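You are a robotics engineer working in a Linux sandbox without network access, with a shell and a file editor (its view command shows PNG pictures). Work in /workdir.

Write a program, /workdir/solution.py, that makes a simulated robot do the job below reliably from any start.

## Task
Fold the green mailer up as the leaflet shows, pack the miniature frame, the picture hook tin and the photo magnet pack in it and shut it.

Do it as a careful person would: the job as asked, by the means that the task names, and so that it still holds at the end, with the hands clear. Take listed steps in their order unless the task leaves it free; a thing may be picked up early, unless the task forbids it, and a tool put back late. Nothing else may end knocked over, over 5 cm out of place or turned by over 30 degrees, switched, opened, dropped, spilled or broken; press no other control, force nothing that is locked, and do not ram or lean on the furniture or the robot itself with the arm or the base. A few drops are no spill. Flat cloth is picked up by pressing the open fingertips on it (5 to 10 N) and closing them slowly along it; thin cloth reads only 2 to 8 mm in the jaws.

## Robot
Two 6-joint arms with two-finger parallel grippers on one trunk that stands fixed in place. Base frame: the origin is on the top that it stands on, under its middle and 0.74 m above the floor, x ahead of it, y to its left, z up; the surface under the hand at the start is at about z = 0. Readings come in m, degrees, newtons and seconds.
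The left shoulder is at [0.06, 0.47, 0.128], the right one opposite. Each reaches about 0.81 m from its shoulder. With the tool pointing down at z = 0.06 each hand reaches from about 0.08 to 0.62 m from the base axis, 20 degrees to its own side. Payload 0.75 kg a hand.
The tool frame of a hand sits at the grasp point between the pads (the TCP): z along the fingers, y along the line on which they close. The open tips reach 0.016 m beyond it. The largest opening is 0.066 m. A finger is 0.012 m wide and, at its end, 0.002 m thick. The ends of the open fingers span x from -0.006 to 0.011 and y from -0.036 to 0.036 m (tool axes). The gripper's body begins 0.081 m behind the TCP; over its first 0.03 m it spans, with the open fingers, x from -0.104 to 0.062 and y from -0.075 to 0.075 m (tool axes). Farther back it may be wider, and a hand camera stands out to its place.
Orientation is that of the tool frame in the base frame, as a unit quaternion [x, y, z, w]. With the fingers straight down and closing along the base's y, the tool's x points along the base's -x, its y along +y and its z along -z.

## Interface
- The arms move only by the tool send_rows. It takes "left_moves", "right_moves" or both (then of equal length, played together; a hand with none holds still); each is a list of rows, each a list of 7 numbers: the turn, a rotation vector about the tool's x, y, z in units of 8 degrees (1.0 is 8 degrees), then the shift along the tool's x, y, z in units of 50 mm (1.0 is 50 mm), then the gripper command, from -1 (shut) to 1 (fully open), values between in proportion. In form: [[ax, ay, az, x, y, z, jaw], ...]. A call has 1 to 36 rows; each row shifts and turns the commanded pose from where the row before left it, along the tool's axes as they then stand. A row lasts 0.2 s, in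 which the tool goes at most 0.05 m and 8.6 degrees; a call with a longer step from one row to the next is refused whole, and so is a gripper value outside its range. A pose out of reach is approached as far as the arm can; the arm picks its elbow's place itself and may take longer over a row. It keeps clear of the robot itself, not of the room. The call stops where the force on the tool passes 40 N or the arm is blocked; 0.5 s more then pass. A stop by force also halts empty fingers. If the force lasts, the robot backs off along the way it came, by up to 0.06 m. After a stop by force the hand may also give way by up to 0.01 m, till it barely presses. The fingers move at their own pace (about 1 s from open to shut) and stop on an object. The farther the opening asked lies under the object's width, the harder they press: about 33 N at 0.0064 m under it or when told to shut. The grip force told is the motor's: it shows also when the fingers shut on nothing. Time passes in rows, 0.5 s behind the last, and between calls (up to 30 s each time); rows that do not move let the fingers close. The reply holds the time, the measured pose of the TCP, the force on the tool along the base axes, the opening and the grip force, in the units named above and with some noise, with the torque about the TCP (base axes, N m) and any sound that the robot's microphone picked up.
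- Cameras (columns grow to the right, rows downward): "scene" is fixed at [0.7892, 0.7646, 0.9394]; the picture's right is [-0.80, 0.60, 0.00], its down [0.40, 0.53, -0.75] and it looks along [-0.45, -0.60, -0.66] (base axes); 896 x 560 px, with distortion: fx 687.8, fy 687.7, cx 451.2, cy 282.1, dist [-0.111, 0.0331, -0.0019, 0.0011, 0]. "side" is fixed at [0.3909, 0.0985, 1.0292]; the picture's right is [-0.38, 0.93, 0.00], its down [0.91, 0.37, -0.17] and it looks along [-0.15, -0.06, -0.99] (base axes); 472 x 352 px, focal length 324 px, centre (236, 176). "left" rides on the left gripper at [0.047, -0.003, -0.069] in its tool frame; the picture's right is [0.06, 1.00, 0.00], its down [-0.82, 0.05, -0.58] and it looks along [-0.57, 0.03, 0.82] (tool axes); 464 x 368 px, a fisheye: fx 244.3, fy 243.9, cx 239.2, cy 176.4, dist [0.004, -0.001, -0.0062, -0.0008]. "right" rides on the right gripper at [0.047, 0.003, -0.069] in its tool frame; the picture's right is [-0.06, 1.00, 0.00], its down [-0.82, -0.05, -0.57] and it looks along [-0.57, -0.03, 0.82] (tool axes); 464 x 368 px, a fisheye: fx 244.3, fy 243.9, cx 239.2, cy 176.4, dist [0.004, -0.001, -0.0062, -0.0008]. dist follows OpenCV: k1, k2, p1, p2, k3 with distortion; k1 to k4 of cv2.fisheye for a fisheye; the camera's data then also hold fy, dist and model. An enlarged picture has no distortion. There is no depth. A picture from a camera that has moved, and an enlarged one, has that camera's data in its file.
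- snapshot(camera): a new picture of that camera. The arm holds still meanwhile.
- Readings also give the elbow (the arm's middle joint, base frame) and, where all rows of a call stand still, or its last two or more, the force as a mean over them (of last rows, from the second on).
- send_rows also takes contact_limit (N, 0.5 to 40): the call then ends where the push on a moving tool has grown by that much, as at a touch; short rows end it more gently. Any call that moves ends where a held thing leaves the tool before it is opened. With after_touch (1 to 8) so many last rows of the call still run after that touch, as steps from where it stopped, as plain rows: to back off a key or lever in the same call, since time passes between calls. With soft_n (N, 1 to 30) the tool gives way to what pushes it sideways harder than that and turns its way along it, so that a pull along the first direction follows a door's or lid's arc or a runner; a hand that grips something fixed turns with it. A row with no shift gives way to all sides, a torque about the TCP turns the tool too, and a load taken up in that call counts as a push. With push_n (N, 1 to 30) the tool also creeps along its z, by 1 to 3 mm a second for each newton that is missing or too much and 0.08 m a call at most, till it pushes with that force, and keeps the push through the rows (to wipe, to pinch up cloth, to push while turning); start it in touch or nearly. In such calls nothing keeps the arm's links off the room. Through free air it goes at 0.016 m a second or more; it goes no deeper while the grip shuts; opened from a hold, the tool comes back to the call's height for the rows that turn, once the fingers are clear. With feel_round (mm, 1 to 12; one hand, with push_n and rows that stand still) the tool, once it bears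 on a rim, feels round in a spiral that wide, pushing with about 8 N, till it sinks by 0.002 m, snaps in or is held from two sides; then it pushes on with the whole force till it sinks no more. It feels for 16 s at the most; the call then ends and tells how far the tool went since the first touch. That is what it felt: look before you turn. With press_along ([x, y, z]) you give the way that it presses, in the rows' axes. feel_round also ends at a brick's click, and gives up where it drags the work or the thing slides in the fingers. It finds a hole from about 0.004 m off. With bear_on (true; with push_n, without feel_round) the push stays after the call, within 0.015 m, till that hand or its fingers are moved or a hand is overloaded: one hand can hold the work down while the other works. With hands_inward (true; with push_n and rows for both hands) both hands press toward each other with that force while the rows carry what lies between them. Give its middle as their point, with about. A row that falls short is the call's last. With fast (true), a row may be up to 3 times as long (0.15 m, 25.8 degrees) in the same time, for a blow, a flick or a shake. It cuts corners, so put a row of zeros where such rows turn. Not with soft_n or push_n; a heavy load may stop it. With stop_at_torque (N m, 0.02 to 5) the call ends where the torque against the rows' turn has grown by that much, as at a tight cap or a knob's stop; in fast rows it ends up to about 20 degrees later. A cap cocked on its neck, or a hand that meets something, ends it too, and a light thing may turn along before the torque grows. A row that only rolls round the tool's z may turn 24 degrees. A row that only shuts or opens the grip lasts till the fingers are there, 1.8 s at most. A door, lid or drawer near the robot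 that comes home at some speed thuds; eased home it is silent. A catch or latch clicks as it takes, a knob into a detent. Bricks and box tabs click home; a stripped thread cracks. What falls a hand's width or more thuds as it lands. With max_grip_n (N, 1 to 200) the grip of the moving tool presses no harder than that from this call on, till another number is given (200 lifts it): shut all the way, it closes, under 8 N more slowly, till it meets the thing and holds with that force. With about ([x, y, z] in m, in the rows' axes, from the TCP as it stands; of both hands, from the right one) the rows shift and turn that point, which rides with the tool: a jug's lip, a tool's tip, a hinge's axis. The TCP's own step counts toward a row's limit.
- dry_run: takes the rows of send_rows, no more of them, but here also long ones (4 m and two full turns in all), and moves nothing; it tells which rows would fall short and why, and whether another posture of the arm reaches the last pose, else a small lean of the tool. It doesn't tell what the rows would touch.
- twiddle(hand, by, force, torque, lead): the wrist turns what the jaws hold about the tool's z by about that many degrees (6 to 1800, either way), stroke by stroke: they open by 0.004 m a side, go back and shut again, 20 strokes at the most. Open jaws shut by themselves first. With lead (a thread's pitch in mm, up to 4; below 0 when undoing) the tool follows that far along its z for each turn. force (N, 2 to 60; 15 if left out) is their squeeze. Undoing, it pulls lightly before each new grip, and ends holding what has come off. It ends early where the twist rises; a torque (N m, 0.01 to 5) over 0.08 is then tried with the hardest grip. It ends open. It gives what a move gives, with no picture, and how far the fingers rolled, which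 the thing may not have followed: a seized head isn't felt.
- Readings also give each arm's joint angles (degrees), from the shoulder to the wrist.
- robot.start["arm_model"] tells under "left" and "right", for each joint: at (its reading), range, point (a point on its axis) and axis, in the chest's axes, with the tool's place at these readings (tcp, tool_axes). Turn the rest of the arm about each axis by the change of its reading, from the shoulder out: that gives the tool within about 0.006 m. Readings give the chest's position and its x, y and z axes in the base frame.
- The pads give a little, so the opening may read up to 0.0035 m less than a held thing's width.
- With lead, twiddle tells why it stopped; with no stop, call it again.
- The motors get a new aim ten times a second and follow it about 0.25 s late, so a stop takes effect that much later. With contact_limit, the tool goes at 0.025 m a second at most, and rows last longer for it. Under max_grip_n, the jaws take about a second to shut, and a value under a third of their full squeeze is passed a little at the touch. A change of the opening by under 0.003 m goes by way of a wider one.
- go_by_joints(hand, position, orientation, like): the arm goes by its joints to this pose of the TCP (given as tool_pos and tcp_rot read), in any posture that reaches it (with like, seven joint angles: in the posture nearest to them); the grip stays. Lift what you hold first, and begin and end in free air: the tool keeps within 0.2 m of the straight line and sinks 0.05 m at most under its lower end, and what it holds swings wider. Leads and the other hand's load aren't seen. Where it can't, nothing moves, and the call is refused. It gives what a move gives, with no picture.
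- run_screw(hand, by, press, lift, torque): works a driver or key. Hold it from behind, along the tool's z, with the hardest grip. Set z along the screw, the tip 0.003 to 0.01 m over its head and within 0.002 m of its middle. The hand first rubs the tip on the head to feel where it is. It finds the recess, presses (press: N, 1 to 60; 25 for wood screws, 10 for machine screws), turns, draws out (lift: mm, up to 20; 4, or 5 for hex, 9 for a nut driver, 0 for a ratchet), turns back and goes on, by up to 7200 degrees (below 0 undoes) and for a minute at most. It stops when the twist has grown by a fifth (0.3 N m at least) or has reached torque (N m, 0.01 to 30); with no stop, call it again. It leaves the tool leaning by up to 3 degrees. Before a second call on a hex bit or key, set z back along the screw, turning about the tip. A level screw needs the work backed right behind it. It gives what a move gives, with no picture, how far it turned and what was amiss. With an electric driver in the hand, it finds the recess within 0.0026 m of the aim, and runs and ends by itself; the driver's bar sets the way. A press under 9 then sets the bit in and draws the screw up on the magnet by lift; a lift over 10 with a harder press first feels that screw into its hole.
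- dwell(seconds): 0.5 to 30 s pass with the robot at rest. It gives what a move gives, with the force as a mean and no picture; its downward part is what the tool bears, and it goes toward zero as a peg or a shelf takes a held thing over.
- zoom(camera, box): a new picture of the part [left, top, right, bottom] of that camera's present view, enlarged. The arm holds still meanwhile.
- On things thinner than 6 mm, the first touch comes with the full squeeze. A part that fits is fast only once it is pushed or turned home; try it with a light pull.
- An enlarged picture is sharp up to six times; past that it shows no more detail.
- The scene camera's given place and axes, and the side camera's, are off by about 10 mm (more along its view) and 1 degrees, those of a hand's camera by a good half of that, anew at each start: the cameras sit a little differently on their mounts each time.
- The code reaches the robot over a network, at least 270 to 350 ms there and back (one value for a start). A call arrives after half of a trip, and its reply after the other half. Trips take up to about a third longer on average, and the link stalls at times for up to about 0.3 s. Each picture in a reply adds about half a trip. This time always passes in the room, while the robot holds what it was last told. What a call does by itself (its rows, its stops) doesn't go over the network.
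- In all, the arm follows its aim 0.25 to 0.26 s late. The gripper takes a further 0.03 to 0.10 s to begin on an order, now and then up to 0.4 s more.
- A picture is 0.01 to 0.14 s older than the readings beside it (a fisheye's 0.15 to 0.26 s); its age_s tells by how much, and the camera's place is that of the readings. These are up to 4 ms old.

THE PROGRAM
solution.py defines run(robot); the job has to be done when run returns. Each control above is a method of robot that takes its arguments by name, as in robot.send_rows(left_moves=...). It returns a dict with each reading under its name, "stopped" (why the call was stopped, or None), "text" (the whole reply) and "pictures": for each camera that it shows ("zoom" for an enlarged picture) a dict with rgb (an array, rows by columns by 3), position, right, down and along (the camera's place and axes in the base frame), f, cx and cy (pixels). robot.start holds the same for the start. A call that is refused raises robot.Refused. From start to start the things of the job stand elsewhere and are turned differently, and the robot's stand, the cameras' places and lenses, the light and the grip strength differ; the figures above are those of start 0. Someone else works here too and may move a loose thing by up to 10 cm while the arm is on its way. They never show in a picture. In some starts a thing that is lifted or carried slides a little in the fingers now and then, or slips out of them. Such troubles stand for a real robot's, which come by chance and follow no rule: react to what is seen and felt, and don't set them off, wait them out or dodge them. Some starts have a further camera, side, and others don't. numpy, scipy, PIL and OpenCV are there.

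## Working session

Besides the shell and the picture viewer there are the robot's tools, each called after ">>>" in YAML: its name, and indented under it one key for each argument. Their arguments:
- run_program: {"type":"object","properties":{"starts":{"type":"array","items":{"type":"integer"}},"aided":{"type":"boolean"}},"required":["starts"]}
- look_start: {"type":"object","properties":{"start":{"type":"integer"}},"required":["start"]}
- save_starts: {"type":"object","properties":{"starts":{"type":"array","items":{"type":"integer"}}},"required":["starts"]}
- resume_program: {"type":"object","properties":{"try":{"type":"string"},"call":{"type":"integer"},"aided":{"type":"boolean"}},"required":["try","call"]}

Start 0 reads:
time: 0.0
left_tool_pos: [0.331, 0.3273, 0.2534]
left_tcp_rot: [0.002, 1.0, 0.003, -0.005]
left_force: [-0.5, 1.0, 0.0]
left_torque: [0.02, 0.03, 0.02]
left_gripper_width: 0.0659
left_grasp_force: 0.1
left_joint angles: [27.9, -9.5, 0.0, 95.8, -0.1, 94.5, 27.6]
left_elbow: [0.068, 0.4661, 0.434]
right_tool_pos: [0.351, -0.0363, 0.2048]
right_tcp_rot: [-0.002, 1.0, -0.007, -0.004]
right_force: [-0.6, -0.1, -1.3]
right_torque: [0.03, 0.0, 0.02]
right_gripper_width: 0.0659
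right_grasp_force: 0.1
right_joint angles: [56.2, 39.8, 0.0, 33.9, 0.0, 107.3, 55.9]
right_elbow: [0.192, -0.2728, 0.32]
chest position: [-0.0002, 0.0002, 0.1281]
chest axes: [[1.0, -0.0002, 0.0], [0.0002, 1.0, 0.0], [0.0, 0.0, 1.0]]
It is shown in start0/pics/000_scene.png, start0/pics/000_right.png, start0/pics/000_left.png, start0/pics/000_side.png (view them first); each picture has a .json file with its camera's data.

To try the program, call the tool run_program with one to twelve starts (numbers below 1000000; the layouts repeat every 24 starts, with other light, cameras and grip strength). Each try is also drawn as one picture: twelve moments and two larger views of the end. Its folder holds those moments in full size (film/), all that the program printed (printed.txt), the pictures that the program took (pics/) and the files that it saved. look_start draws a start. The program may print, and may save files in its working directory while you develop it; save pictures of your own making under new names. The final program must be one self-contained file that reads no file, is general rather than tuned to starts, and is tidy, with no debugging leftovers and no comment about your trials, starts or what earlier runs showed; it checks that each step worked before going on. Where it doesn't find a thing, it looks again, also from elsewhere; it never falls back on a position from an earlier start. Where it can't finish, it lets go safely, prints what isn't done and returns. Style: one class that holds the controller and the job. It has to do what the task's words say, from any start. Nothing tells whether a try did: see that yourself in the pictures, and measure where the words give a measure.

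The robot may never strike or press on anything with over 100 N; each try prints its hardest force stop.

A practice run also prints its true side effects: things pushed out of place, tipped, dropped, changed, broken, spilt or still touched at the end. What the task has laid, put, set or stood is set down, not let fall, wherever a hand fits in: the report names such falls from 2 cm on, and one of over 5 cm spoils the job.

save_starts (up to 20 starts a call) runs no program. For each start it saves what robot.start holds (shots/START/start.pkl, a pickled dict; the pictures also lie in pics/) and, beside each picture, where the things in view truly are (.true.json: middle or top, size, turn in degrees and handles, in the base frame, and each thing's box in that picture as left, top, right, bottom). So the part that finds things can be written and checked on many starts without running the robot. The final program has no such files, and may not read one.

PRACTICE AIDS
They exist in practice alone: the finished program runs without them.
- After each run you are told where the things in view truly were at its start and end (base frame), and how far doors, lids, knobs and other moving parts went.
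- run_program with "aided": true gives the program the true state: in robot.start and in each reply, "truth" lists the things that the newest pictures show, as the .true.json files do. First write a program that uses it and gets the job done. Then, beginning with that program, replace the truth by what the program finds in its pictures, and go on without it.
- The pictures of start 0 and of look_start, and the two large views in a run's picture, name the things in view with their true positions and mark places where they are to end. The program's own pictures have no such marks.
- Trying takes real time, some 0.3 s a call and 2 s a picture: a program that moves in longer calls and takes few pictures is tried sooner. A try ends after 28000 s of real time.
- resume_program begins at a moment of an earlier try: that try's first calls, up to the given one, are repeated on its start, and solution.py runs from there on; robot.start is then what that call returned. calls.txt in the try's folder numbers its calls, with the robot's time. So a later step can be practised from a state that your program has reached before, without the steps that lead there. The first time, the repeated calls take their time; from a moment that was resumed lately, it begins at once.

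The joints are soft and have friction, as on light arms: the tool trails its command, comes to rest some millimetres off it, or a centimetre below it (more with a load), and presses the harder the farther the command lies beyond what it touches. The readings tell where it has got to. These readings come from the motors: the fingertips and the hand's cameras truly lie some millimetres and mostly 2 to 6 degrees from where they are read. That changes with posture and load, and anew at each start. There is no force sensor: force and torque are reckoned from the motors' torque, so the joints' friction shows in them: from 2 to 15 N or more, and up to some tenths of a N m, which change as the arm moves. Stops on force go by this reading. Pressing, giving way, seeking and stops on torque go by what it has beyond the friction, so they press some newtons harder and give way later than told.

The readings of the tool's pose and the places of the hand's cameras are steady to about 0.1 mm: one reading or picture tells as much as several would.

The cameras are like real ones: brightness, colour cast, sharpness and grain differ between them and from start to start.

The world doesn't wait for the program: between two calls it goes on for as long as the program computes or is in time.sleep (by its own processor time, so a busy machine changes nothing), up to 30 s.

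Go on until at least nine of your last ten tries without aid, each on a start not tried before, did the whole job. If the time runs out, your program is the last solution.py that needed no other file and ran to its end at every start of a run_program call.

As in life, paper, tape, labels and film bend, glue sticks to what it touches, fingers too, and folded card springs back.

```bash
cd /workdir; ls -laR . | head -60; nproc; free -g; python3 -V
```

```text
.:
total 16
drwxr-xr-x  4 agent agent 4096 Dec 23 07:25 .
drwxr-xr-x 22 root  root  4096 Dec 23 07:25 ..
drwxr-xr-x  2 agent agent 4096 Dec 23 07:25 pics
drwxr-xr-x  3 agent agent 4096 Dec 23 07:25 start0

./pics:
total 8
drwxr-xr-x 2 agent agent 4096 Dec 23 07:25 .
drwxr-xr-x 4 agent agent 4096 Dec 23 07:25 ..

./start0:
total 12
drwxr-xr-x 3 agent agent 4096 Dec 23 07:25 .
drwxr-xr-x 4 agent agent 4096 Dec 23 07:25 ..
drwxr-xr-x 2 agent agent 4096 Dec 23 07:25 pics

./start0/pics:
total 1532
drwxr-xr-x 2 agent agent   4096 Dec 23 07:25 .
drwxr-xr-x 3 agent agent   4096 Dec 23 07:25 ..
-rw-r--r-- 1 agent agent    274 Jan  1  1970 000_left.json
-rw-r--r-- 1 agent agent 258479 Jan  1  1970 000_left.png
-rw-r--r-- 1 agent agent    274 Jan  1  1970 000_right.json
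-rw-r--r-- 1 agent agent 282350 Jan  1  1970 000_right.png
-rw-r--r-- 1 agent agent    276 Jan  1  1970 000_scene.json
-rw-r--r-- 1 agent agent 694678 Jan  1  1970 000_scene.png
-rw-r--r-- 1 agent agent    195 Jan  1  1970 000_side.json
-rw-r--r-- 1 agent agent 302365 Jan  1  1970 000_side.png
2
               total        used        free      shared  buff/cache   available
Mem:               3           0           3           0           0           3
Swap:              0           0           0
Python 3.13.15
```

View /workdir/start0/pics/000_scene.png

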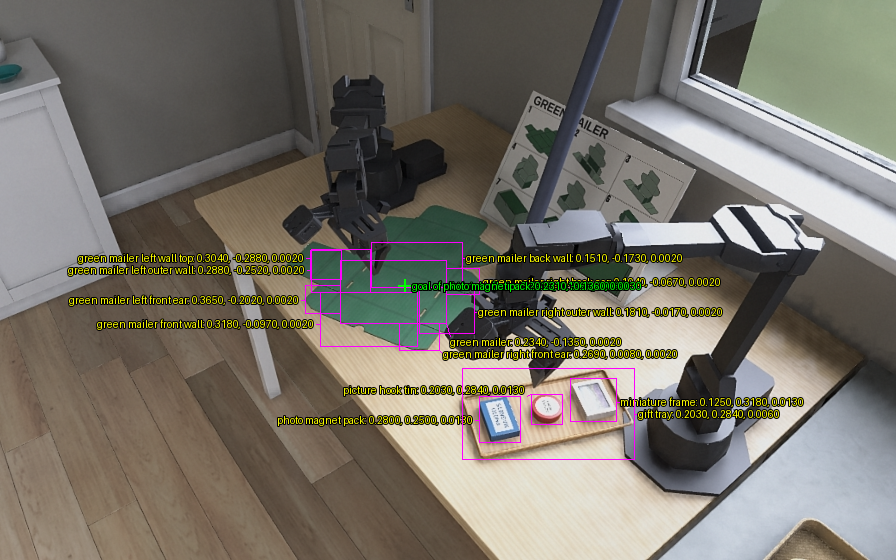

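View /workdir/start0/pics/000_side.png

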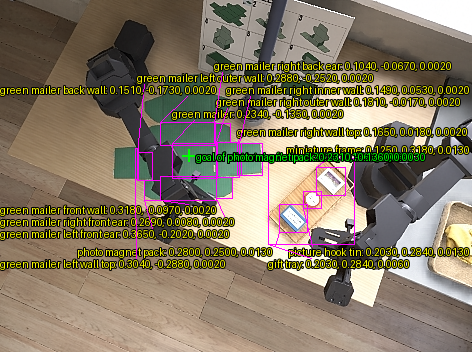

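View /workdir/start0/pics/000_left.png

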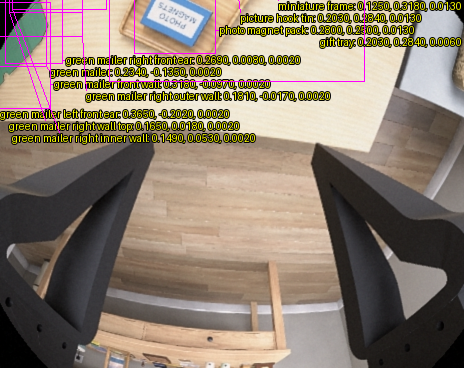

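View /workdir/start0/pics/000_right.png

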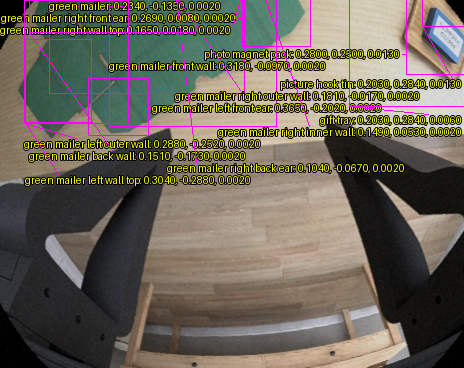

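>>> save_starts:
  starts: [0,1,2,3,4,5,6,7,8,9,10,11]

```text
shots/0: start.pkl, pics/000_scene.true.json, pics/000_right.true.json, pics/000_left.true.json, pics/000_side.true.json
shots/1: start.pkl, pics/000_scene.true.json, pics/000_right.true.json, pics/000_left.true.json, pics/000_side.true.json
shots/2: start.pkl, pics/000_scene.true.json, pics/000_right.true.json, pics/000_left.true.json, pics/000_side.true.json
shots/3: start.pkl, pics/000_scene.true.json, pics/000_right.true.json, pics/000_left.true.json, pics/000_side.true.json
shots/4: start.pkl, pics/000_scene.true.json, pics/000_right.true.json, pics/000_left.true.json, pics/000_side.true.json
shots/5: start.pkl, pics/000_scene.true.json, pics/000_right.true.json, pics/000_left.true.json, pics/000_side.true.json
shots/6: start.pkl, pics/000_scene.true.json, pics/000_right.true.json, pics/000_left.true.json, pics/000_side.true.json
shots/7: start.pkl, pics/000_scene.true.json, pics/000_right.true.json, pics/000_left.true.json, pics/000_side.true.json
shots/8: start.pkl, pics/000_scene.true.json, pics/000_right.true.json, pics/000_left.true.json, pics/000_side.true.json
shots/9: start.pkl, pics/000_scene.true.json, pics/000_right.true.json, pics/000_left.true.json, pics/000_side.true.json
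shots/10: start.pkl, pics/000_scene.true.json, pics/000_right.true.json, pics/000_left.true.json, pics/000_side.true.json
shots/11: start.pkl, pics/000_scene.true.json, pics/000_right.true.json, pics/000_left.true.json, pics/000_side.true.json
```

```bash
cd /workdir; for f in start0/pics/*.json; do echo $f; cat $f; echo; done; pip list 2>/dev/null
```

```text
start0/pics/000_left.json
{"position": [0.2848, 0.3233, 0.3213], "right": [-0.0556, 0.9984, 0.0087], "down": [0.8229, 0.0409, 0.5668], "along": [0.5655, 0.0386, -0.8238], "f": 244.3, "cx": 239.2, "cy": 176.4, "fy": 243.9, "dist": [0.004, -0.001, -0.0062, -0.0008], "model": "fisheye", "age_s": 0.223}
start0/pics/000_right.json
{"position": [0.3038, -0.0328, 0.2721], "right": [0.0564, 0.9983, -0.0146], "down": [0.8225, -0.0382, 0.5675], "along": [0.566, -0.044, -0.8232], "f": 244.3, "cx": 239.2, "cy": 176.4, "fy": 243.9, "dist": [0.004, -0.001, -0.0062, -0.0008], "model": "fisheye", "age_s": 0.22}
start0/pics/000_scene.json
{"position": [0.7892, 0.7646, 0.9394], "right": [-0.7977, 0.6031, 0.0], "down": [0.3979, 0.5262, -0.7516], "along": [-0.4533, -0.5995, -0.6597], "f": 687.8, "cx": 451.2, "cy": 282.1, "fy": 687.7, "dist": [-0.111, 0.0331, -0.0019, 0.0011, 0], "model": "radial", "age_s": 0.111}
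start0/pics/000_side.json
{"position": [0.3909, 0.0985, 1.0292], "right": [-0.38, 0.925, 0.0], "down": [0.9123, 0.3748, -0.1654], "along": [-0.1529, -0.0628, -0.9862], "f": 323.6, "cx": 236.0, "cy": 176.0, "age_s": 0.111}
```

```bash
cd /workdir; ls shots/0 shots/0/pics; cat shots/0/pics/000_scene.true.json; echo; python3 -c "
import pickle
s=pickle.load(open('shots/0/start.pkl','rb'))
for k,v in s.items():
    if k=='pictures':
        for c,p in v.items(): print(c,{a:(b.shape if a=='rgb' else b) for a,b in p.items()})
    else: print(k,':',v)
"; python3 -c "import numpy,scipy,cv2,PIL;print(numpy.__version__,scipy.__version__,cv2.__version__,PIL.__version__)"; python3 -c "import matplotlib"; python3 -c "import mujoco"; which gcc g++
```

```text
shots/0:
pics
start.pkl

shots/0/pics:
000_left.json
000_left.png
000_left.true.json
000_right.json
000_right.png
000_right.true.json
000_scene.json
000_scene.png
000_scene.true.json
000_side.json
000_side.png
000_side.true.json
{"time_s": 0.0, "things": [{"name": "green mailer", "centre": [0.234, -0.135, 0.002], "size": [0.186, 0.113, 0.003], "yaw": 114.0, "tilt": 0, "foot_top_z": [0.0, 0.003], "box": [340, 260, 446, 323]}, {"name": "miniature frame", "centre": [0.125, 0.318, 0.013], "size": [0.072, 0.054, 0.016], "yaw": -114.0, "tilt": 0, "foot_top_z": [0.005, 0.021], "box": [570, 378, 616, 421]}, {"name": "green mailer inside", "top": [0.231, -0.136, 0.003], "size": [0.142, 0.086], "yaw": 114.0}, {"name": "picture hook tin", "centre": [0.203, 0.284, 0.013], "size": [0.052, 0.052, 0.016], "yaw": -114.0, "tilt": 0, "foot_top_z": [0.005, 0.021], "box": [531, 394, 562, 424]}, {"name": "photo magnet pack", "centre": [0.28, 0.25, 0.013], "size": [0.074, 0.05, 0.016], "yaw": -114.0, "tilt": 0, "foot_top_z": [0.005, 0.021], "box": [479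, 396, 520, 442]}, {"name": "green mailer front wall", "centre": [0.318, -0.097, 0.002], "moves": "turns", "axis": [0.41, -0.91, 0.0], "pivot": [0.286, -0.111, 0.002], "now": 0.0, "shut_open": [90.0, 0.0], "box": [320, 292, 417, 346]}, {"name": "green mailer right front ear", "centre": [0.269, 0.008, 0.002], "handles": [[0.258, 0.024, 0.002]], "moves": "turns", "axis": [0.91, 0.41, 0.0], "pivot": [0.282, -0.014, 0.002], "now": -0.0, "shut_open": [90.0, 0.0], "box": [399, 323, 439, 350]}, {"name": "green mailer left front ear", "centre": [0.365, -0.202, 0.002], "handles": [[0.369, -0.221, 0.002]], "moves": "turns", "axis": [-0.91, -0.41, 0.0], "pivot": [0.356, -0.178, 0.002], "now": -0.0, "shut_open": [90.0, 0.0], "box": [305, 285, 340, 313]}, {"name": "green mailer right outer wall", "centre": [0.181, -0.017, 0.002], "moves": "turns", "axis": [0.91, 0.41, 0.0], "pivot": [0.196, -0.05, 0.002], "now": -0.0, "shut_open": [90.0, 0.0], "box": [419, 287, 474, 333]}, {"name": "green mailer right wall top", "centre": [0.165, 0.018, 0.002], "moves": "turns", "axis": [0.91, 0.41, 0.0], "pivot": [0.166, 0.015, 0.002], "now": 0.0, "shut_open": [90.0, 0.0]}, {"name": "gift tray", "centre": [0.203, 0.284, 0.006], "size": [0.13, 0.27, 0.012], "yaw": -114.0, "tilt": 0, "foot_top_z": [0.0, 0.012], "box": [462, 368, 634, 459]}, {"name": "green mailer right inner wall", "centre": [0.149, 0.053, 0.002], "handles": [[0.138, 0.078, 0.002]], "moves": "turns", "axis": [0.91, 0.41, 0.0], "pivot": [0.164, 0.021, 0.002], "now": 0.0, "shut_open": [90.0, 0.0]}, {"name": "green mailer left outer wall", "centre": [0.288, -0.252, 0.002], "moves": "turns", "axis": [-0.91, -0.41, 0.0], "pivot": [0.273, -0.22, 0.002], "now": -0.0, "shut_open": [90.0, 0.0], "box": [311, 249, 370, 292]}, {"name": "green mailer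 back wall", "centre": [0.151, -0.173, 0.002], "moves": "turns", "axis": [-0.41, 0.91, 0.0], "pivot": [0.183, -0.158, 0.002], "now": -0.0, "shut_open": [90.0, 0.0], "box": [371, 242, 462, 287]}, {"name": "green mailer right back ear", "centre": [0.104, -0.067, 0.002], "handles": [[0.1, -0.048, 0.002]], "moves": "turns", "axis": [0.91, 0.41, 0.0], "pivot": [0.113, -0.091, 0.002], "now": 0.0, "shut_open": [90.0, 0.0], "box": [446, 268, 479, 294]}, {"name": "green mailer left wall top", "centre": [0.304, -0.288, 0.002], "moves": "turns", "axis": [-0.91, -0.41, 0.0], "pivot": [0.302, -0.284, 0.002], "now": 0.0, "shut_open": [90.0, 0.0], "box": [310, 250, 341, 279]}]}
stopped : None
text : time: 0.0
left_tool_pos: [0.331, 0.3273, 0.2534]
left_tcp_rot: [0.002, 1.0, 0.003, -0.005]
left_force: [-0.5, 1.0, 0.0]
left_torque: [0.02, 0.03, 0.02]
left_gripper_width: 0.0659
left_grasp_force: 0.1
left_joint angles: [27.9, -9.5, 0.0, 95.8, -0.1, 94.5, 27.6]
left_elbow: [0.068, 0.4661, 0.434]
right_tool_pos: [0.351, -0.0363, 0.2048]
right_tcp_rot: [-0.002, 1.0, -0.007, -0.004]
right_force: [-0.6, -0.1, -1.3]
right_torque: [0.03, 0.0, 0.02]
right_gripper_width: 0.0659
right_grasp_force: 0.1
right_joint angles: [56.2, 39.8, 0.0, 33.9, 0.0, 107.3, 55.9]
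right_elbow: [0.192, -0.2728, 0.32]
chest position: [-0.0002, 0.0002, 0.1281]
chest axes: [[1.0, -0.0002, 0.0], [0.0002, 1.0, 0.0], [0.0, 0.0, 1.0]]
time : 0.0
left_tool_pos : [0.331, 0.3273, 0.2534]
left_tcp_rot : [0.002, 1.0, 0.003, -0.005]
left_force : [-0.5, 1.0, 0.0]
left_torque : [0.02, 0.03, 0.02]
left_gripper_width : 0.0659
left_grasp_force : 0.1
left_joint angles : [27.9, -9.5, 0.0, 95.8, -0.1, 94.5, 27.6]
left_elbow : [0.068, 0.4661, 0.434]
right_tool_pos : [0.351, -0.0363, 0.2048]
right_tcp_rot : [-0.002, 1.0, -0.007, -0.004]
right_force : [-0.6, -0.1, -1.3]
right_torque : [0.03, 0.0, 0.02]
right_gripper_width : 0.0659
right_grasp_force : 0.1
right_joint angles : [56.2, 39.8, 0.0, 33.9, 0.0, 107.3, 55.9]
right_elbow : [0.192, -0.2728, 0.32]
chest position : [-0.0002, 0.0002, 0.1281]
chest axes : [[1.0, -0.0002, 0.0], [0.0002, 1.0, 0.0], [0.0, 0.0, 1.0]]
scene {'position': array([0.7892, 0.7646, 0.9394]), 'right': array([-0.7977,  0.6031,  0.    ]), 'down': array([ 0.3979,  0.5262, -0.7516]), 'along': array([-0.4533, -0.5995, -0.6597]), 'f': 687.8, 'cx': 451.2, 'cy': 282.1, 'fy': 687.7, 'dist': array([-0.111 ,  0.0331, -0.0019,  0.0011,  0.    ]), 'model': 'radial', 'age_s': 0.111, 'rgb': (560, 896, 3)}
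right {'position': array([ 0.3038, -0.0328,  0.2721]), 'right': array([ 0.0564,  0.9983, -0.0146]), 'down': array([ 0.8225, -0.0382,  0.5675]), 'along': array([ 0.566 , -0.044 , -0.8232]), 'f': 244.3, 'cx': 239.2, 'cy': 176.4, 'fy': 243.9, 'dist': array([ 0.004 , -0.001 , -0.0062, -0.0008]), 'model': 'fisheye', 'age_s': 0.22, 'rgb': (368, 464, 3)}
left {'position': array([0.2848, 0.3233, 0.3213]), 'right': array([-0.0556,  0.9984,  0.0087]), 'down': array([0.8229, 0.0409, 0.5668]), 'along': array([ 0.5655,  0.0386, -0.8238]), 'f': 244.3, 'cx': 239.2, 'cy': 176.4, 'fy': 243.9, 'dist': array([ 0.004 , -0.001 , -0.0062, -0.0008]), 'model': 'fisheye', 'age_s': 0.223, 'rgb': (368, 464, 3)}
side {'position': array([0.3909, 0.0985, 1.0292]), 'right': array([-0.38 ,  0.925,  0.   ]), 'down': array([ 0.9123,  0.3748, -0.1654]), 'along': array([-0.1529, -0.0628, -0.9862]), 'f': 323.6, 'cx': 236.0, 'cy': 176.0, 'age_s': 0.111, 'rgb': (352, 472, 3)}
arm_model : {'left': {'at': [27.86, -9.49, 0.0, 95.77, -0.11, 94.46, 27.58], 'range': [[-175.0, 175.0], [-104.0, 70.0], [0.0, 0.0], [2.0, 178.0], [-175.0, 175.0], [-105.0, 126.0], [-175.0, 175.0]], 'point': [[0.06, 0.47, -0.048], [0.06, 0.47, 0.0], [0.06, 0.47, 0.0], [0.0682, 0.4657, 0.3057], [0.2447, 0.3724, 0.3187], [0.3329, 0.3257, 0.3252], [0.3318, 0.3265, 0.2204]], 'axis': [[0.0, 0.0, -1.0], [0.4674, 0.8841, 0.0], [0.0, 0.0, 0.0], [0.4674, 0.8841, 0.0], [-0.8822, 0.4664, -0.0648], [0.4673, 0.8841, 0.0019], [0.0106, -0.0077, 0.9999]], 'slides': [False, False, False, False, False, False, False], 'tcp': [0.3308, 0.3273, 0.1254], 'tool_axes': [[-0.9999, 0.0039, 0.0099], [0.004, 1.0, 0.0077], [-0.0098, 0.0077, -0.9999]]}, 'right': {'at': [56.15, 39.79, 0.0, 33.92, 0.03, 107.32, 55.91], 'range': [[-175.0, 175.0], [-104.0, 70.0], [0.0, 0.0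], [2.0, 178.0], [-175.0, 175.0], [-105.0, 126.0], [-175.0, 175.0]], 'point': [[0.06, -0.47, -0.048], [0.06, -0.47, 0.0], [0.06, -0.47, 0.0], [0.1924, -0.2725, 0.1925], [0.2993, -0.1131, 0.2486], [0.3528, -0.0334, 0.2766], [0.3517, -0.0349, 0.1719]], 'axis': [[0.0, 0.0, 1.0], [-0.8305, 0.557, 0.0], [0.0, 0.0, 0.0], [-0.8305, 0.557, 0.0], [0.5346, 0.7972, 0.2806], [-0.8306, 0.5569, 0.0004], [-0.0103, -0.0146, -0.9998]], 'slides': [False, False, False, False, False, False, False], 'tcp': [0.3508, -0.0363, 0.0769], 'tool_axes': [[-0.9999, -0.0035, 0.0096], [-0.0037, 0.9999, -0.0146], [-0.0095, -0.0146, -0.9998]]}}
2.3.5 1.16.1 4.12.0 12.3.0Traceback (most recent call last):
  File "<string>", line 1, in <module>
    import matplotlib
ModuleNotFoundError: No module named 'matplotlib'
which: no gcc in (/usr/local/sbin:/usr/local/bin:/usr/sbin:/usr/bin:/sbin:/bin)
which: no g++ in (/usr/local/sbin:/usr/local/bin:/usr/sbin:/usr/bin:/sbin:/bin)
```

>>> save_starts:
  starts: [12,13,14,15,16,17,18,19,20,21,22,23]

```text
shots/12: start.pkl, pics/000_scene.true.json, pics/000_right.true.json, pics/000_left.true.json, pics/000_side.true.json
shots/13: start.pkl, pics/000_scene.true.json, pics/000_right.true.json, pics/000_left.true.json, pics/000_side.true.json
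shots/14: start.pkl, pics/000_scene.true.json, pics/000_right.true.json, pics/000_left.true.json, pics/000_side.true.json
shots/15: start.pkl, pics/000_scene.true.json, pics/000_right.true.json, pics/000_left.true.json, pics/000_side.true.json
shots/16: start.pkl, pics/000_scene.true.json, pics/000_right.true.json, pics/000_left.true.json, pics/000_side.true.json
shots/17: start.pkl, pics/000_scene.true.json, pics/000_right.true.json, pics/000_left.true.json, pics/000_side.true.json
shots/18: start.pkl, pics/000_scene.true.json, pics/000_right.true.json, pics/000_left.true.json, pics/000_side.true.json
shots/19: start.pkl, pics/000_scene.true.json, pics/000_right.true.json, pics/000_left.true.json, pics/000_side.true.json
shots/20: start.pkl, pics/000_scene.true.json, pics/000_right.true.json, pics/000_left.true.json, pics/000_side.true.json
shots/21: start.pkl, pics/000_scene.true.json, pics/000_right.true.json, pics/000_left.true.json, pics/000_side.true.json
shots/22: start.pkl, pics/000_scene.true.json, pics/000_right.true.json, pics/000_left.true.json, pics/000_side.true.json
shots/23: start.pkl, pics/000_scene.true.json, pics/000_right.true.json, pics/000_left.true.json, pics/000_side.true.json
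```

```bash
cd /workdir; cat > /tmp/summ.py <<'E'
import json,glob,pickle,numpy as np
for s in range(24):
    T={}
    for f in glob.glob(f'shots/{s}/pics/*.true.json'):
        for t in json.load(open(f))['things']: T[t['name']]=t
    st=pickle.load(open(f'shots/{s}/start.pkl','rb'))
    m=T['green mailer']
    print(s,list(st['pictures']),'M',m['centre'],m['size'],m['yaw'],'in',T.get('green mailer inside',{}).get('size'),'scene',st['pictures']['scene']['position'], 'L',st['left_tool_pos'],'R',st['right_tool_pos'])
    for n in ['miniature frame','picture hook tin','photo magnet pack','gift tray']:
        t=T.get(n); print('     ',n,t and (t['centre'],t['size'],t['yaw']))
    print('     other',[n for n in T if not n.startswith('green mailer') and n not in ['miniature frame','picture hook tin','photo magnet pack','gift tray']])
E
python3 /tmp/summ.py
python3 - <<'E'
from PIL import Image
for k in range(4):
    W=Image.new('RGB',(896*2,560*3))
    for i in range(6):
        W.paste(Image.open(f'/workdir/shots/{k*6+i}/pics/000_scene.png'),((i%2)*896,(i//2)*560))
    W.save(f'/tmp/m{k}.png')
E
```

```text
0 ['scene', 'right', 'left', 'side'] M [0.234, -0.135, 0.002] [0.186, 0.113, 0.003] 114.0 in [0.142, 0.086] scene [0.7892 0.7646 0.9394] L [0.331, 0.3273, 0.2534] R [0.351, -0.0363, 0.2048]
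      miniature frame ([0.125, 0.318, 0.013], [0.072, 0.054, 0.016], -114.0)
      picture hook tin ([0.203, 0.284, 0.013], [0.052, 0.052, 0.016], -114.0)
      photo magnet pack ([0.28, 0.25, 0.013], [0.074, 0.05, 0.016], -114.0)
      gift tray ([0.203, 0.284, 0.006], [0.13, 0.27, 0.012], -114.0)
     other []
1 ['scene', 'right', 'left', 'side'] M [0.278, -0.039, 0.002] [0.186, 0.113, 0.003] 104.0 in [0.142, 0.086] scene [1.0204 1.1592 1.1636] L [0.3457, 0.4397, 0.2767] R [0.2883, 0.0138, 0.2047]
      miniature frame ([0.026, 0.316, 0.013], [0.072, 0.054, 0.016], -87.0)
      picture hook tin ([0.11, 0.32, 0.013], [0.052, 0.052, 0.016], -87.0)
      photo magnet pack ([0.195, 0.323, 0.013], [0.074, 0.05, 0.016], -87.0)
      gift tray None
     other []
2 ['scene', 'right', 'left', 'side'] M [0.241, -0.077, 0.002] [0.186, 0.113, 0.003] 94.0 in [0.142, 0.086] scene [ 0.5194 -0.5293  0.9706] L [0.3491, 0.4637, 0.3176] R [0.3955, -0.47, 0.2033]
      miniature frame ([0.311, 0.467, 0.013], [0.072, 0.054, 0.016], -179.0)
      picture hook tin ([0.312, 0.382, 0.013], [0.052, 0.052, 0.016], -179.0)
      photo magnet pack ([0.313, 0.297, 0.013], [0.074, 0.05, 0.016], -179.0)
      gift tray ([0.312, 0.382, 0.006], [0.13, 0.27, 0.012], -179.0)
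     other []
3 ['scene', 'right', 'left', 'side'] M [0.262, -0.066, 0.002] [0.186, 0.113, 0.003] 80.0 in [0.142, 0.086] scene [ 0.8343 -0.8859  1.5202] L [0.3106, 0.4093, 0.2991] R [0.3951, -0.4692, 0.203]
      miniature frame ([0.368, 0.298, 0.013], [0.072, 0.054, 0.016], 75.0)
      picture hook tin ([0.286, 0.32, 0.013], [0.052, 0.052, 0.016], 75.0)
      photo magnet pack ([0.204, 0.342, 0.013], [0.074, 0.05, 0.016], 75.0)
      gift tray ([0.286, 0.32, 0.006], [0.13, 0.27, 0.012], 75.0)
     other []
4 ['scene', 'right', 'left', 'side'] M [0.32, -0.036, 0.002] [0.186, 0.113, 0.003] 77.0 in [0.142, 0.086] scene [0.5975 0.4688 0.9202] L [0.3358, 0.4944, 0.2447] R [0.3954, -0.4703, 0.2033]
      miniature frame ([0.004, 0.314, 0.013], [0.072, 0.054, 0.016], -93.0)
      picture hook tin ([0.089, 0.31, 0.013], [0.052, 0.052, 0.016], -93.0)
      photo magnet pack ([0.174, 0.306, 0.013], [0.074, 0.05, 0.016], -93.0)
      gift tray ([0.089, 0.31, 0.006], [0.13, 0.27, 0.012], -93.0)
     other []
5 ['scene', 'right', 'left', 'side'] M [0.156, -0.089, 0.002] [0.186, 0.113, 0.003] 114.0 in [0.142, 0.086] scene [ 1.0739 -0.5988  0.8757] L [0.3328, 0.4726, 0.2454] R [0.3953, -0.4703, 0.2032]
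      miniature frame ([0.017, 0.307, 0.013], [0.072, 0.054, 0.016], -94.0)
      picture hook tin ([0.102, 0.301, 0.013], [0.052, 0.052, 0.016], -94.0)
      photo magnet pack ([0.187, 0.295, 0.013], [0.074, 0.05, 0.016], -94.0)
      gift tray ([0.102, 0.301, 0.006], [0.13, 0.27, 0.012], -94.0)
     other []
6 ['scene', 'right', 'left', 'side'] M [0.29, -0.061, 0.002] [0.186, 0.113, 0.003] 69.0 in [0.142, 0.086] scene [ 0.5078 -0.6277  0.847 ] L [0.3766, 0.365, 0.296] R [0.3958, -0.4696, 0.2035]
      miniature frame ([0.225, 0.256, 0.013], [0.072, 0.054, 0.016], -23.0)
      picture hook tin ([0.258, 0.335, 0.013], [0.052, 0.052, 0.016], -23.0)
      photo magnet pack ([0.291, 0.413, 0.013], [0.074, 0.05, 0.016], -23.0)
      gift tray ([0.258, 0.335, 0.006], [0.13, 0.27, 0.012], -23.0)
     other []
7 ['scene', 'right', 'left', 'side'] M [0.318, -0.109, 0.002] [0.186, 0.113, 0.003] 83.0 in [0.142, 0.086] scene [0.8246 1.0449 1.3213] L [0.413, 0.4287, 0.2684] R [0.2891, 0.0119, 0.2048]
      miniature frame ([0.247, 0.238, 0.013], [0.072, 0.054, 0.016], 6.0)
      picture hook tin ([0.238, 0.322, 0.013], [0.052, 0.052, 0.016], 6.0)
      photo magnet pack ([0.229, 0.407, 0.013], [0.074, 0.05, 0.016], 6.0)
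      gift tray None
     other []
8 ['scene', 'right', 'left', 'side'] M [0.185, -0.067, 0.002] [0.186, 0.113, 0.003] 82.0 in [0.142, 0.086] scene [ 0.4846 -0.4767  0.9478] L [0.3545, 0.4575, 0.2282] R [0.3956, -0.4703, 0.2033]
      miniature frame ([0.247, 0.312, 0.013], [0.072, 0.054, 0.016], 92.0)
      picture hook tin ([0.162, 0.31, 0.013], [0.052, 0.052, 0.016], 92.0)
      photo magnet pack ([0.077, 0.308, 0.013], [0.074, 0.05, 0.016], 92.0)
      gift tray ([0.162, 0.31, 0.006], [0.13, 0.27, 0.012], 92.0)
     other []
9 ['scene', 'right', 'left', 'side'] M [0.271, -0.109, 0.002] [0.186, 0.113, 0.003] 80.0 in [0.142, 0.086] scene [ 0.7011 -0.3944  0.8742] L [0.2986, 0.2932, 0.3248] R [0.3511, -0.0351, 0.2048]
      miniature frame ([0.214, 0.269, 0.013], [0.072, 0.054, 0.016], -46.0)
      picture hook tin ([0.275, 0.328, 0.013], [0.052, 0.052, 0.016], -46.0)
      photo magnet pack ([0.336, 0.387, 0.013], [0.074, 0.05, 0.016], -46.0)
      gift tray ([0.275, 0.328, 0.006], [0.13, 0.27, 0.012], -46.0)
     other []
10 ['scene', 'right', 'left', 'side'] M [0.249, -0.027, 0.002] [0.186, 0.113, 0.003] 60.0 in [0.142, 0.086] scene [1.1569 1.4372 1.3445] L [0.2464, 0.3729, 0.3241] R [0.289, 0.0037, 0.2046]
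      miniature frame ([0.193, 0.323, 0.013], [0.072, 0.054, 0.016], 110.0)
      picture hook tin ([0.113, 0.295, 0.013], [0.052, 0.052, 0.016], 110.0)
      photo magnet pack ([0.033, 0.266, 0.013], [0.074, 0.05, 0.016], 110.0)
      gift tray None
     other []
11 ['scene', 'right', 'left', 'side'] M [0.241, -0.129, 0.002] [0.186, 0.113, 0.003] 116.0 in [0.142, 0.086] scene [ 1.1202 -1.5659  1.4254] L [0.2799, 0.2166, 0.2942] R [0.3524, -0.0214, 0.2049]
      miniature frame ([0.336, 0.328, 0.013], [0.072, 0.054, 0.016], 103.0)
      picture hook tin ([0.253, 0.308, 0.013], [0.052, 0.052, 0.016], 103.0)
      photo magnet pack ([0.17, 0.289, 0.013], [0.074, 0.05, 0.016], 103.0)
      gift tray ([0.253, 0.308, 0.006], [0.13, 0.27, 0.012], 103.0)
     other []
12 ['scene', 'right', 'left', 'side'] M [0.245, -0.146, 0.002] [0.186, 0.113, 0.003] 67.0 in [0.142, 0.086] scene [ 0.8863 -0.824   0.9042] L [0.2947, 0.3302, 0.3309] R [0.2893, 0.0145, 0.1944]
      miniature frame ([0.222, 0.281, 0.013], [0.072, 0.054, 0.016], -45.0)
      picture hook tin ([0.282, 0.342, 0.013], [0.052, 0.052, 0.016], -45.0)
      photo magnet pack ([0.342, 0.402, 0.013], [0.074, 0.05, 0.016], -45.0)
      gift tray ([0.282, 0.342, 0.006], [0.13, 0.27, 0.012], -45.0)
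     other []
13 ['scene', 'right', 'left', 'side'] M [0.301, -0.123, 0.002] [0.186, 0.113, 0.003] 93.0 in [0.142, 0.086] scene [ 0.4464 -1.2523  1.2474] L [0.3883, 0.3641, 0.2871] R [0.2877, -0.0217, 0.2048]
      miniature frame ([0.207, 0.389, 0.013], [0.072, 0.054, 0.016], -144.0)
      picture hook tin ([0.257, 0.321, 0.013], [0.052, 0.052, 0.016], -144.0)
      photo magnet pack ([0.307, 0.252, 0.013], [0.074, 0.05, 0.016], -144.0)
      gift tray None
     other []
14 ['scene', 'right', 'left', 'side'] M [0.216, -0.095, 0.002] [0.186, 0.113, 0.003] 67.0 in [0.142, 0.086] scene [ 0.7242 -0.4278  0.7047] L [0.2738, 0.2245, 0.3287] R [0.352, -0.0273, 0.2055]
      miniature frame ([0.035, 0.229, 0.013], [0.072, 0.054, 0.016], -89.0)
      picture hook tin ([0.12, 0.23, 0.013], [0.052, 0.052, 0.016], -89.0)
      photo magnet pack ([0.205, 0.232, 0.013], [0.074, 0.05, 0.016], -89.0)
      gift tray ([0.12, 0.23, 0.006], [0.13, 0.27, 0.012], -89.0)
     other []
15 ['scene', 'right', 'left', 'side'] M [0.266, -0.094, 0.002] [0.186, 0.113, 0.003] 63.0 in [0.142, 0.086] scene [0.8799 0.6634 1.0858] L [0.276, 0.4064, 0.2817] R [0.2889, 0.0087, 0.2048]
      miniature frame ([0.263, 0.465, 0.013], [0.072, 0.054, 0.016], 180.0)
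      picture hook tin ([0.262, 0.38, 0.013], [0.052, 0.052, 0.016], 180.0)
      photo magnet pack ([0.262, 0.295, 0.013], [0.074, 0.05, 0.016], 180.0)
      gift tray ([0.262, 0.38, 0.006], [0.13, 0.27, 0.012], 180.0)
     other []
16 ['scene', 'right', 'left', 'side'] M [0.246, -0.076, 0.002] [0.186, 0.113, 0.003] 67.0 in [0.142, 0.086] scene [1.0066 0.7688 1.3391] L [0.2909, 0.3009, 0.3219] R [0.395, -0.4693, 0.2032]
      miniature frame ([0.013, 0.308, 0.013], [0.072, 0.054, 0.016], -92.0)
      picture hook tin ([0.098, 0.305, 0.013], [0.052, 0.052, 0.016], -92.0)
      photo magnet pack ([0.183, 0.301, 0.013], [0.074, 0.05, 0.016], -92.0)
      gift tray ([0.098, 0.305, 0.006], [0.13, 0.27, 0.012], -92.0)
     other []
17 ['scene', 'right', 'left', 'side'] M [0.191, -0.023, 0.002] [0.186, 0.113, 0.003] 116.0 in [0.142, 0.086] scene [ 0.7497 -0.448   0.7559] L [0.2591, 0.3747, 0.3033] R [0.3955, -0.4695, 0.2028]
      miniature frame ([0.024, 0.257, 0.013], [0.072, 0.054, 0.016], -76.0)
      picture hook tin ([0.107, 0.278, 0.013], [0.052, 0.052, 0.016], -76.0)
      photo magnet pack ([0.189, 0.298, 0.013], [0.074, 0.05, 0.016], -76.0)
      gift tray ([0.107, 0.278, 0.006], [0.13, 0.27, 0.012], -76.0)
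     other []
18 ['scene', 'right', 'left', 'side'] M [0.307, -0.112, 0.002] [0.186, 0.113, 0.003] 107.0 in [0.142, 0.086] scene [ 0.7217 -0.6503  0.6088] L [0.2882, 0.2052, 0.2872] R [0.278, -0.0766, 0.2443]
      miniature frame ([0.186, 0.256, 0.013], [0.072, 0.054, 0.016], -95.0)
      picture hook tin ([0.27, 0.248, 0.013], [0.052, 0.052, 0.016], -95.0)
      photo magnet pack ([0.355, 0.241, 0.013], [0.074, 0.05, 0.016], -95.0)
      gift tray ([0.27, 0.248, 0.006], [0.13, 0.27, 0.012], -95.0)
     other []
19 ['scene', 'right', 'left', 'side'] M [0.237, -0.027, 0.002] [0.186, 0.113, 0.003] 123.0 in [0.142, 0.086] scene [ 0.6653 -0.6969  1.1887] L [0.3264, 0.3811, 0.2743] R [0.3955, -0.4708, 0.2032]
      miniature frame ([0.231, 0.404, 0.013], [0.072, 0.054, 0.016], -155.0)
      picture hook tin ([0.267, 0.327, 0.013], [0.052, 0.052, 0.016], -155.0)
      photo magnet pack ([0.303, 0.25, 0.013], [0.074, 0.05, 0.016], -155.0)
      gift tray ([0.267, 0.327, 0.006], [0.13, 0.27, 0.012], -155.0)
     other []
20 ['scene', 'right', 'left', 'side'] M [0.203, -0.039, 0.002] [0.186, 0.113, 0.003] 85.0 in [0.142, 0.086] scene [ 0.1961 -0.6326  0.8959] L [0.2903, 0.382, 0.2571] R [0.3953, -0.4701, 0.2036]
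      miniature frame ([0.013, 0.248, 0.013], [0.072, 0.054, 0.016], -76.0)
      picture hook tin ([0.096, 0.269, 0.013], [0.052, 0.052, 0.016], -76.0)
      photo magnet pack ([0.178, 0.29, 0.013], [0.074, 0.05, 0.016], -76.0)
      gift tray ([0.096, 0.269, 0.006], [0.13, 0.27, 0.012], -76.0)
     other []
21 ['scene', 'right', 'left', 'side'] M [0.137, 0.065, 0.002] [0.186, 0.113, 0.003] -99.0 in [0.142, 0.086] scene [-0.1828 -0.7482  0.7494] L [0.3959, 0.4692, 0.2414] R [0.2751, -0.4076, 0.2481]
      miniature frame ([0.32, -0.49, 0.013], [0.072, 0.054, 0.016], 18.0)
      picture hook tin ([0.294, -0.409, 0.013], [0.052, 0.052, 0.016], 18.0)
      photo magnet pack ([0.267, -0.329, 0.013], [0.074, 0.05, 0.016], 18.0)
      gift tray ([0.294, -0.409, 0.006], [0.13, 0.27, 0.012], 18.0)
     other []
22 ['scene', 'right', 'left', 'side'] M [0.276, 0.005, 0.002] [0.186, 0.113, 0.003] 106.0 in [0.142, 0.086] scene [0.7137 0.591  0.6509] L [0.3075, 0.4256, 0.2797] R [0.2888, 0.0074, 0.2042]
      miniature frame ([0.029, 0.307, 0.013], [0.072, 0.054, 0.016], -84.0)
      picture hook tin ([0.113, 0.315, 0.013], [0.052, 0.052, 0.016], -84.0)
      photo magnet pack ([0.198, 0.324, 0.013], [0.074, 0.05, 0.016], -84.0)
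      gift tray None
     other []
23 ['scene', 'right', 'left', 'side'] M [0.199, -0.087, 0.002] [0.186, 0.113, 0.003] 65.0 in [0.142, 0.086] scene [ 0.5641 -0.5944  0.8207] L [0.3118, 0.4862, 0.2427] R [0.3956, -0.4702, 0.2033]
      miniature frame ([0.236, 0.468, 0.013], [0.072, 0.054, 0.016], 167.0)
      picture hook tin ([0.217, 0.385, 0.013], [0.052, 0.052, 0.016], 167.0)
      photo magnet pack ([0.199, 0.302, 0.013], [0.074, 0.05, 0.016], 167.0)
      gift tray ([0.217, 0.385, 0.006], [0.13, 0.27, 0.012], 167.0)
     other []
```

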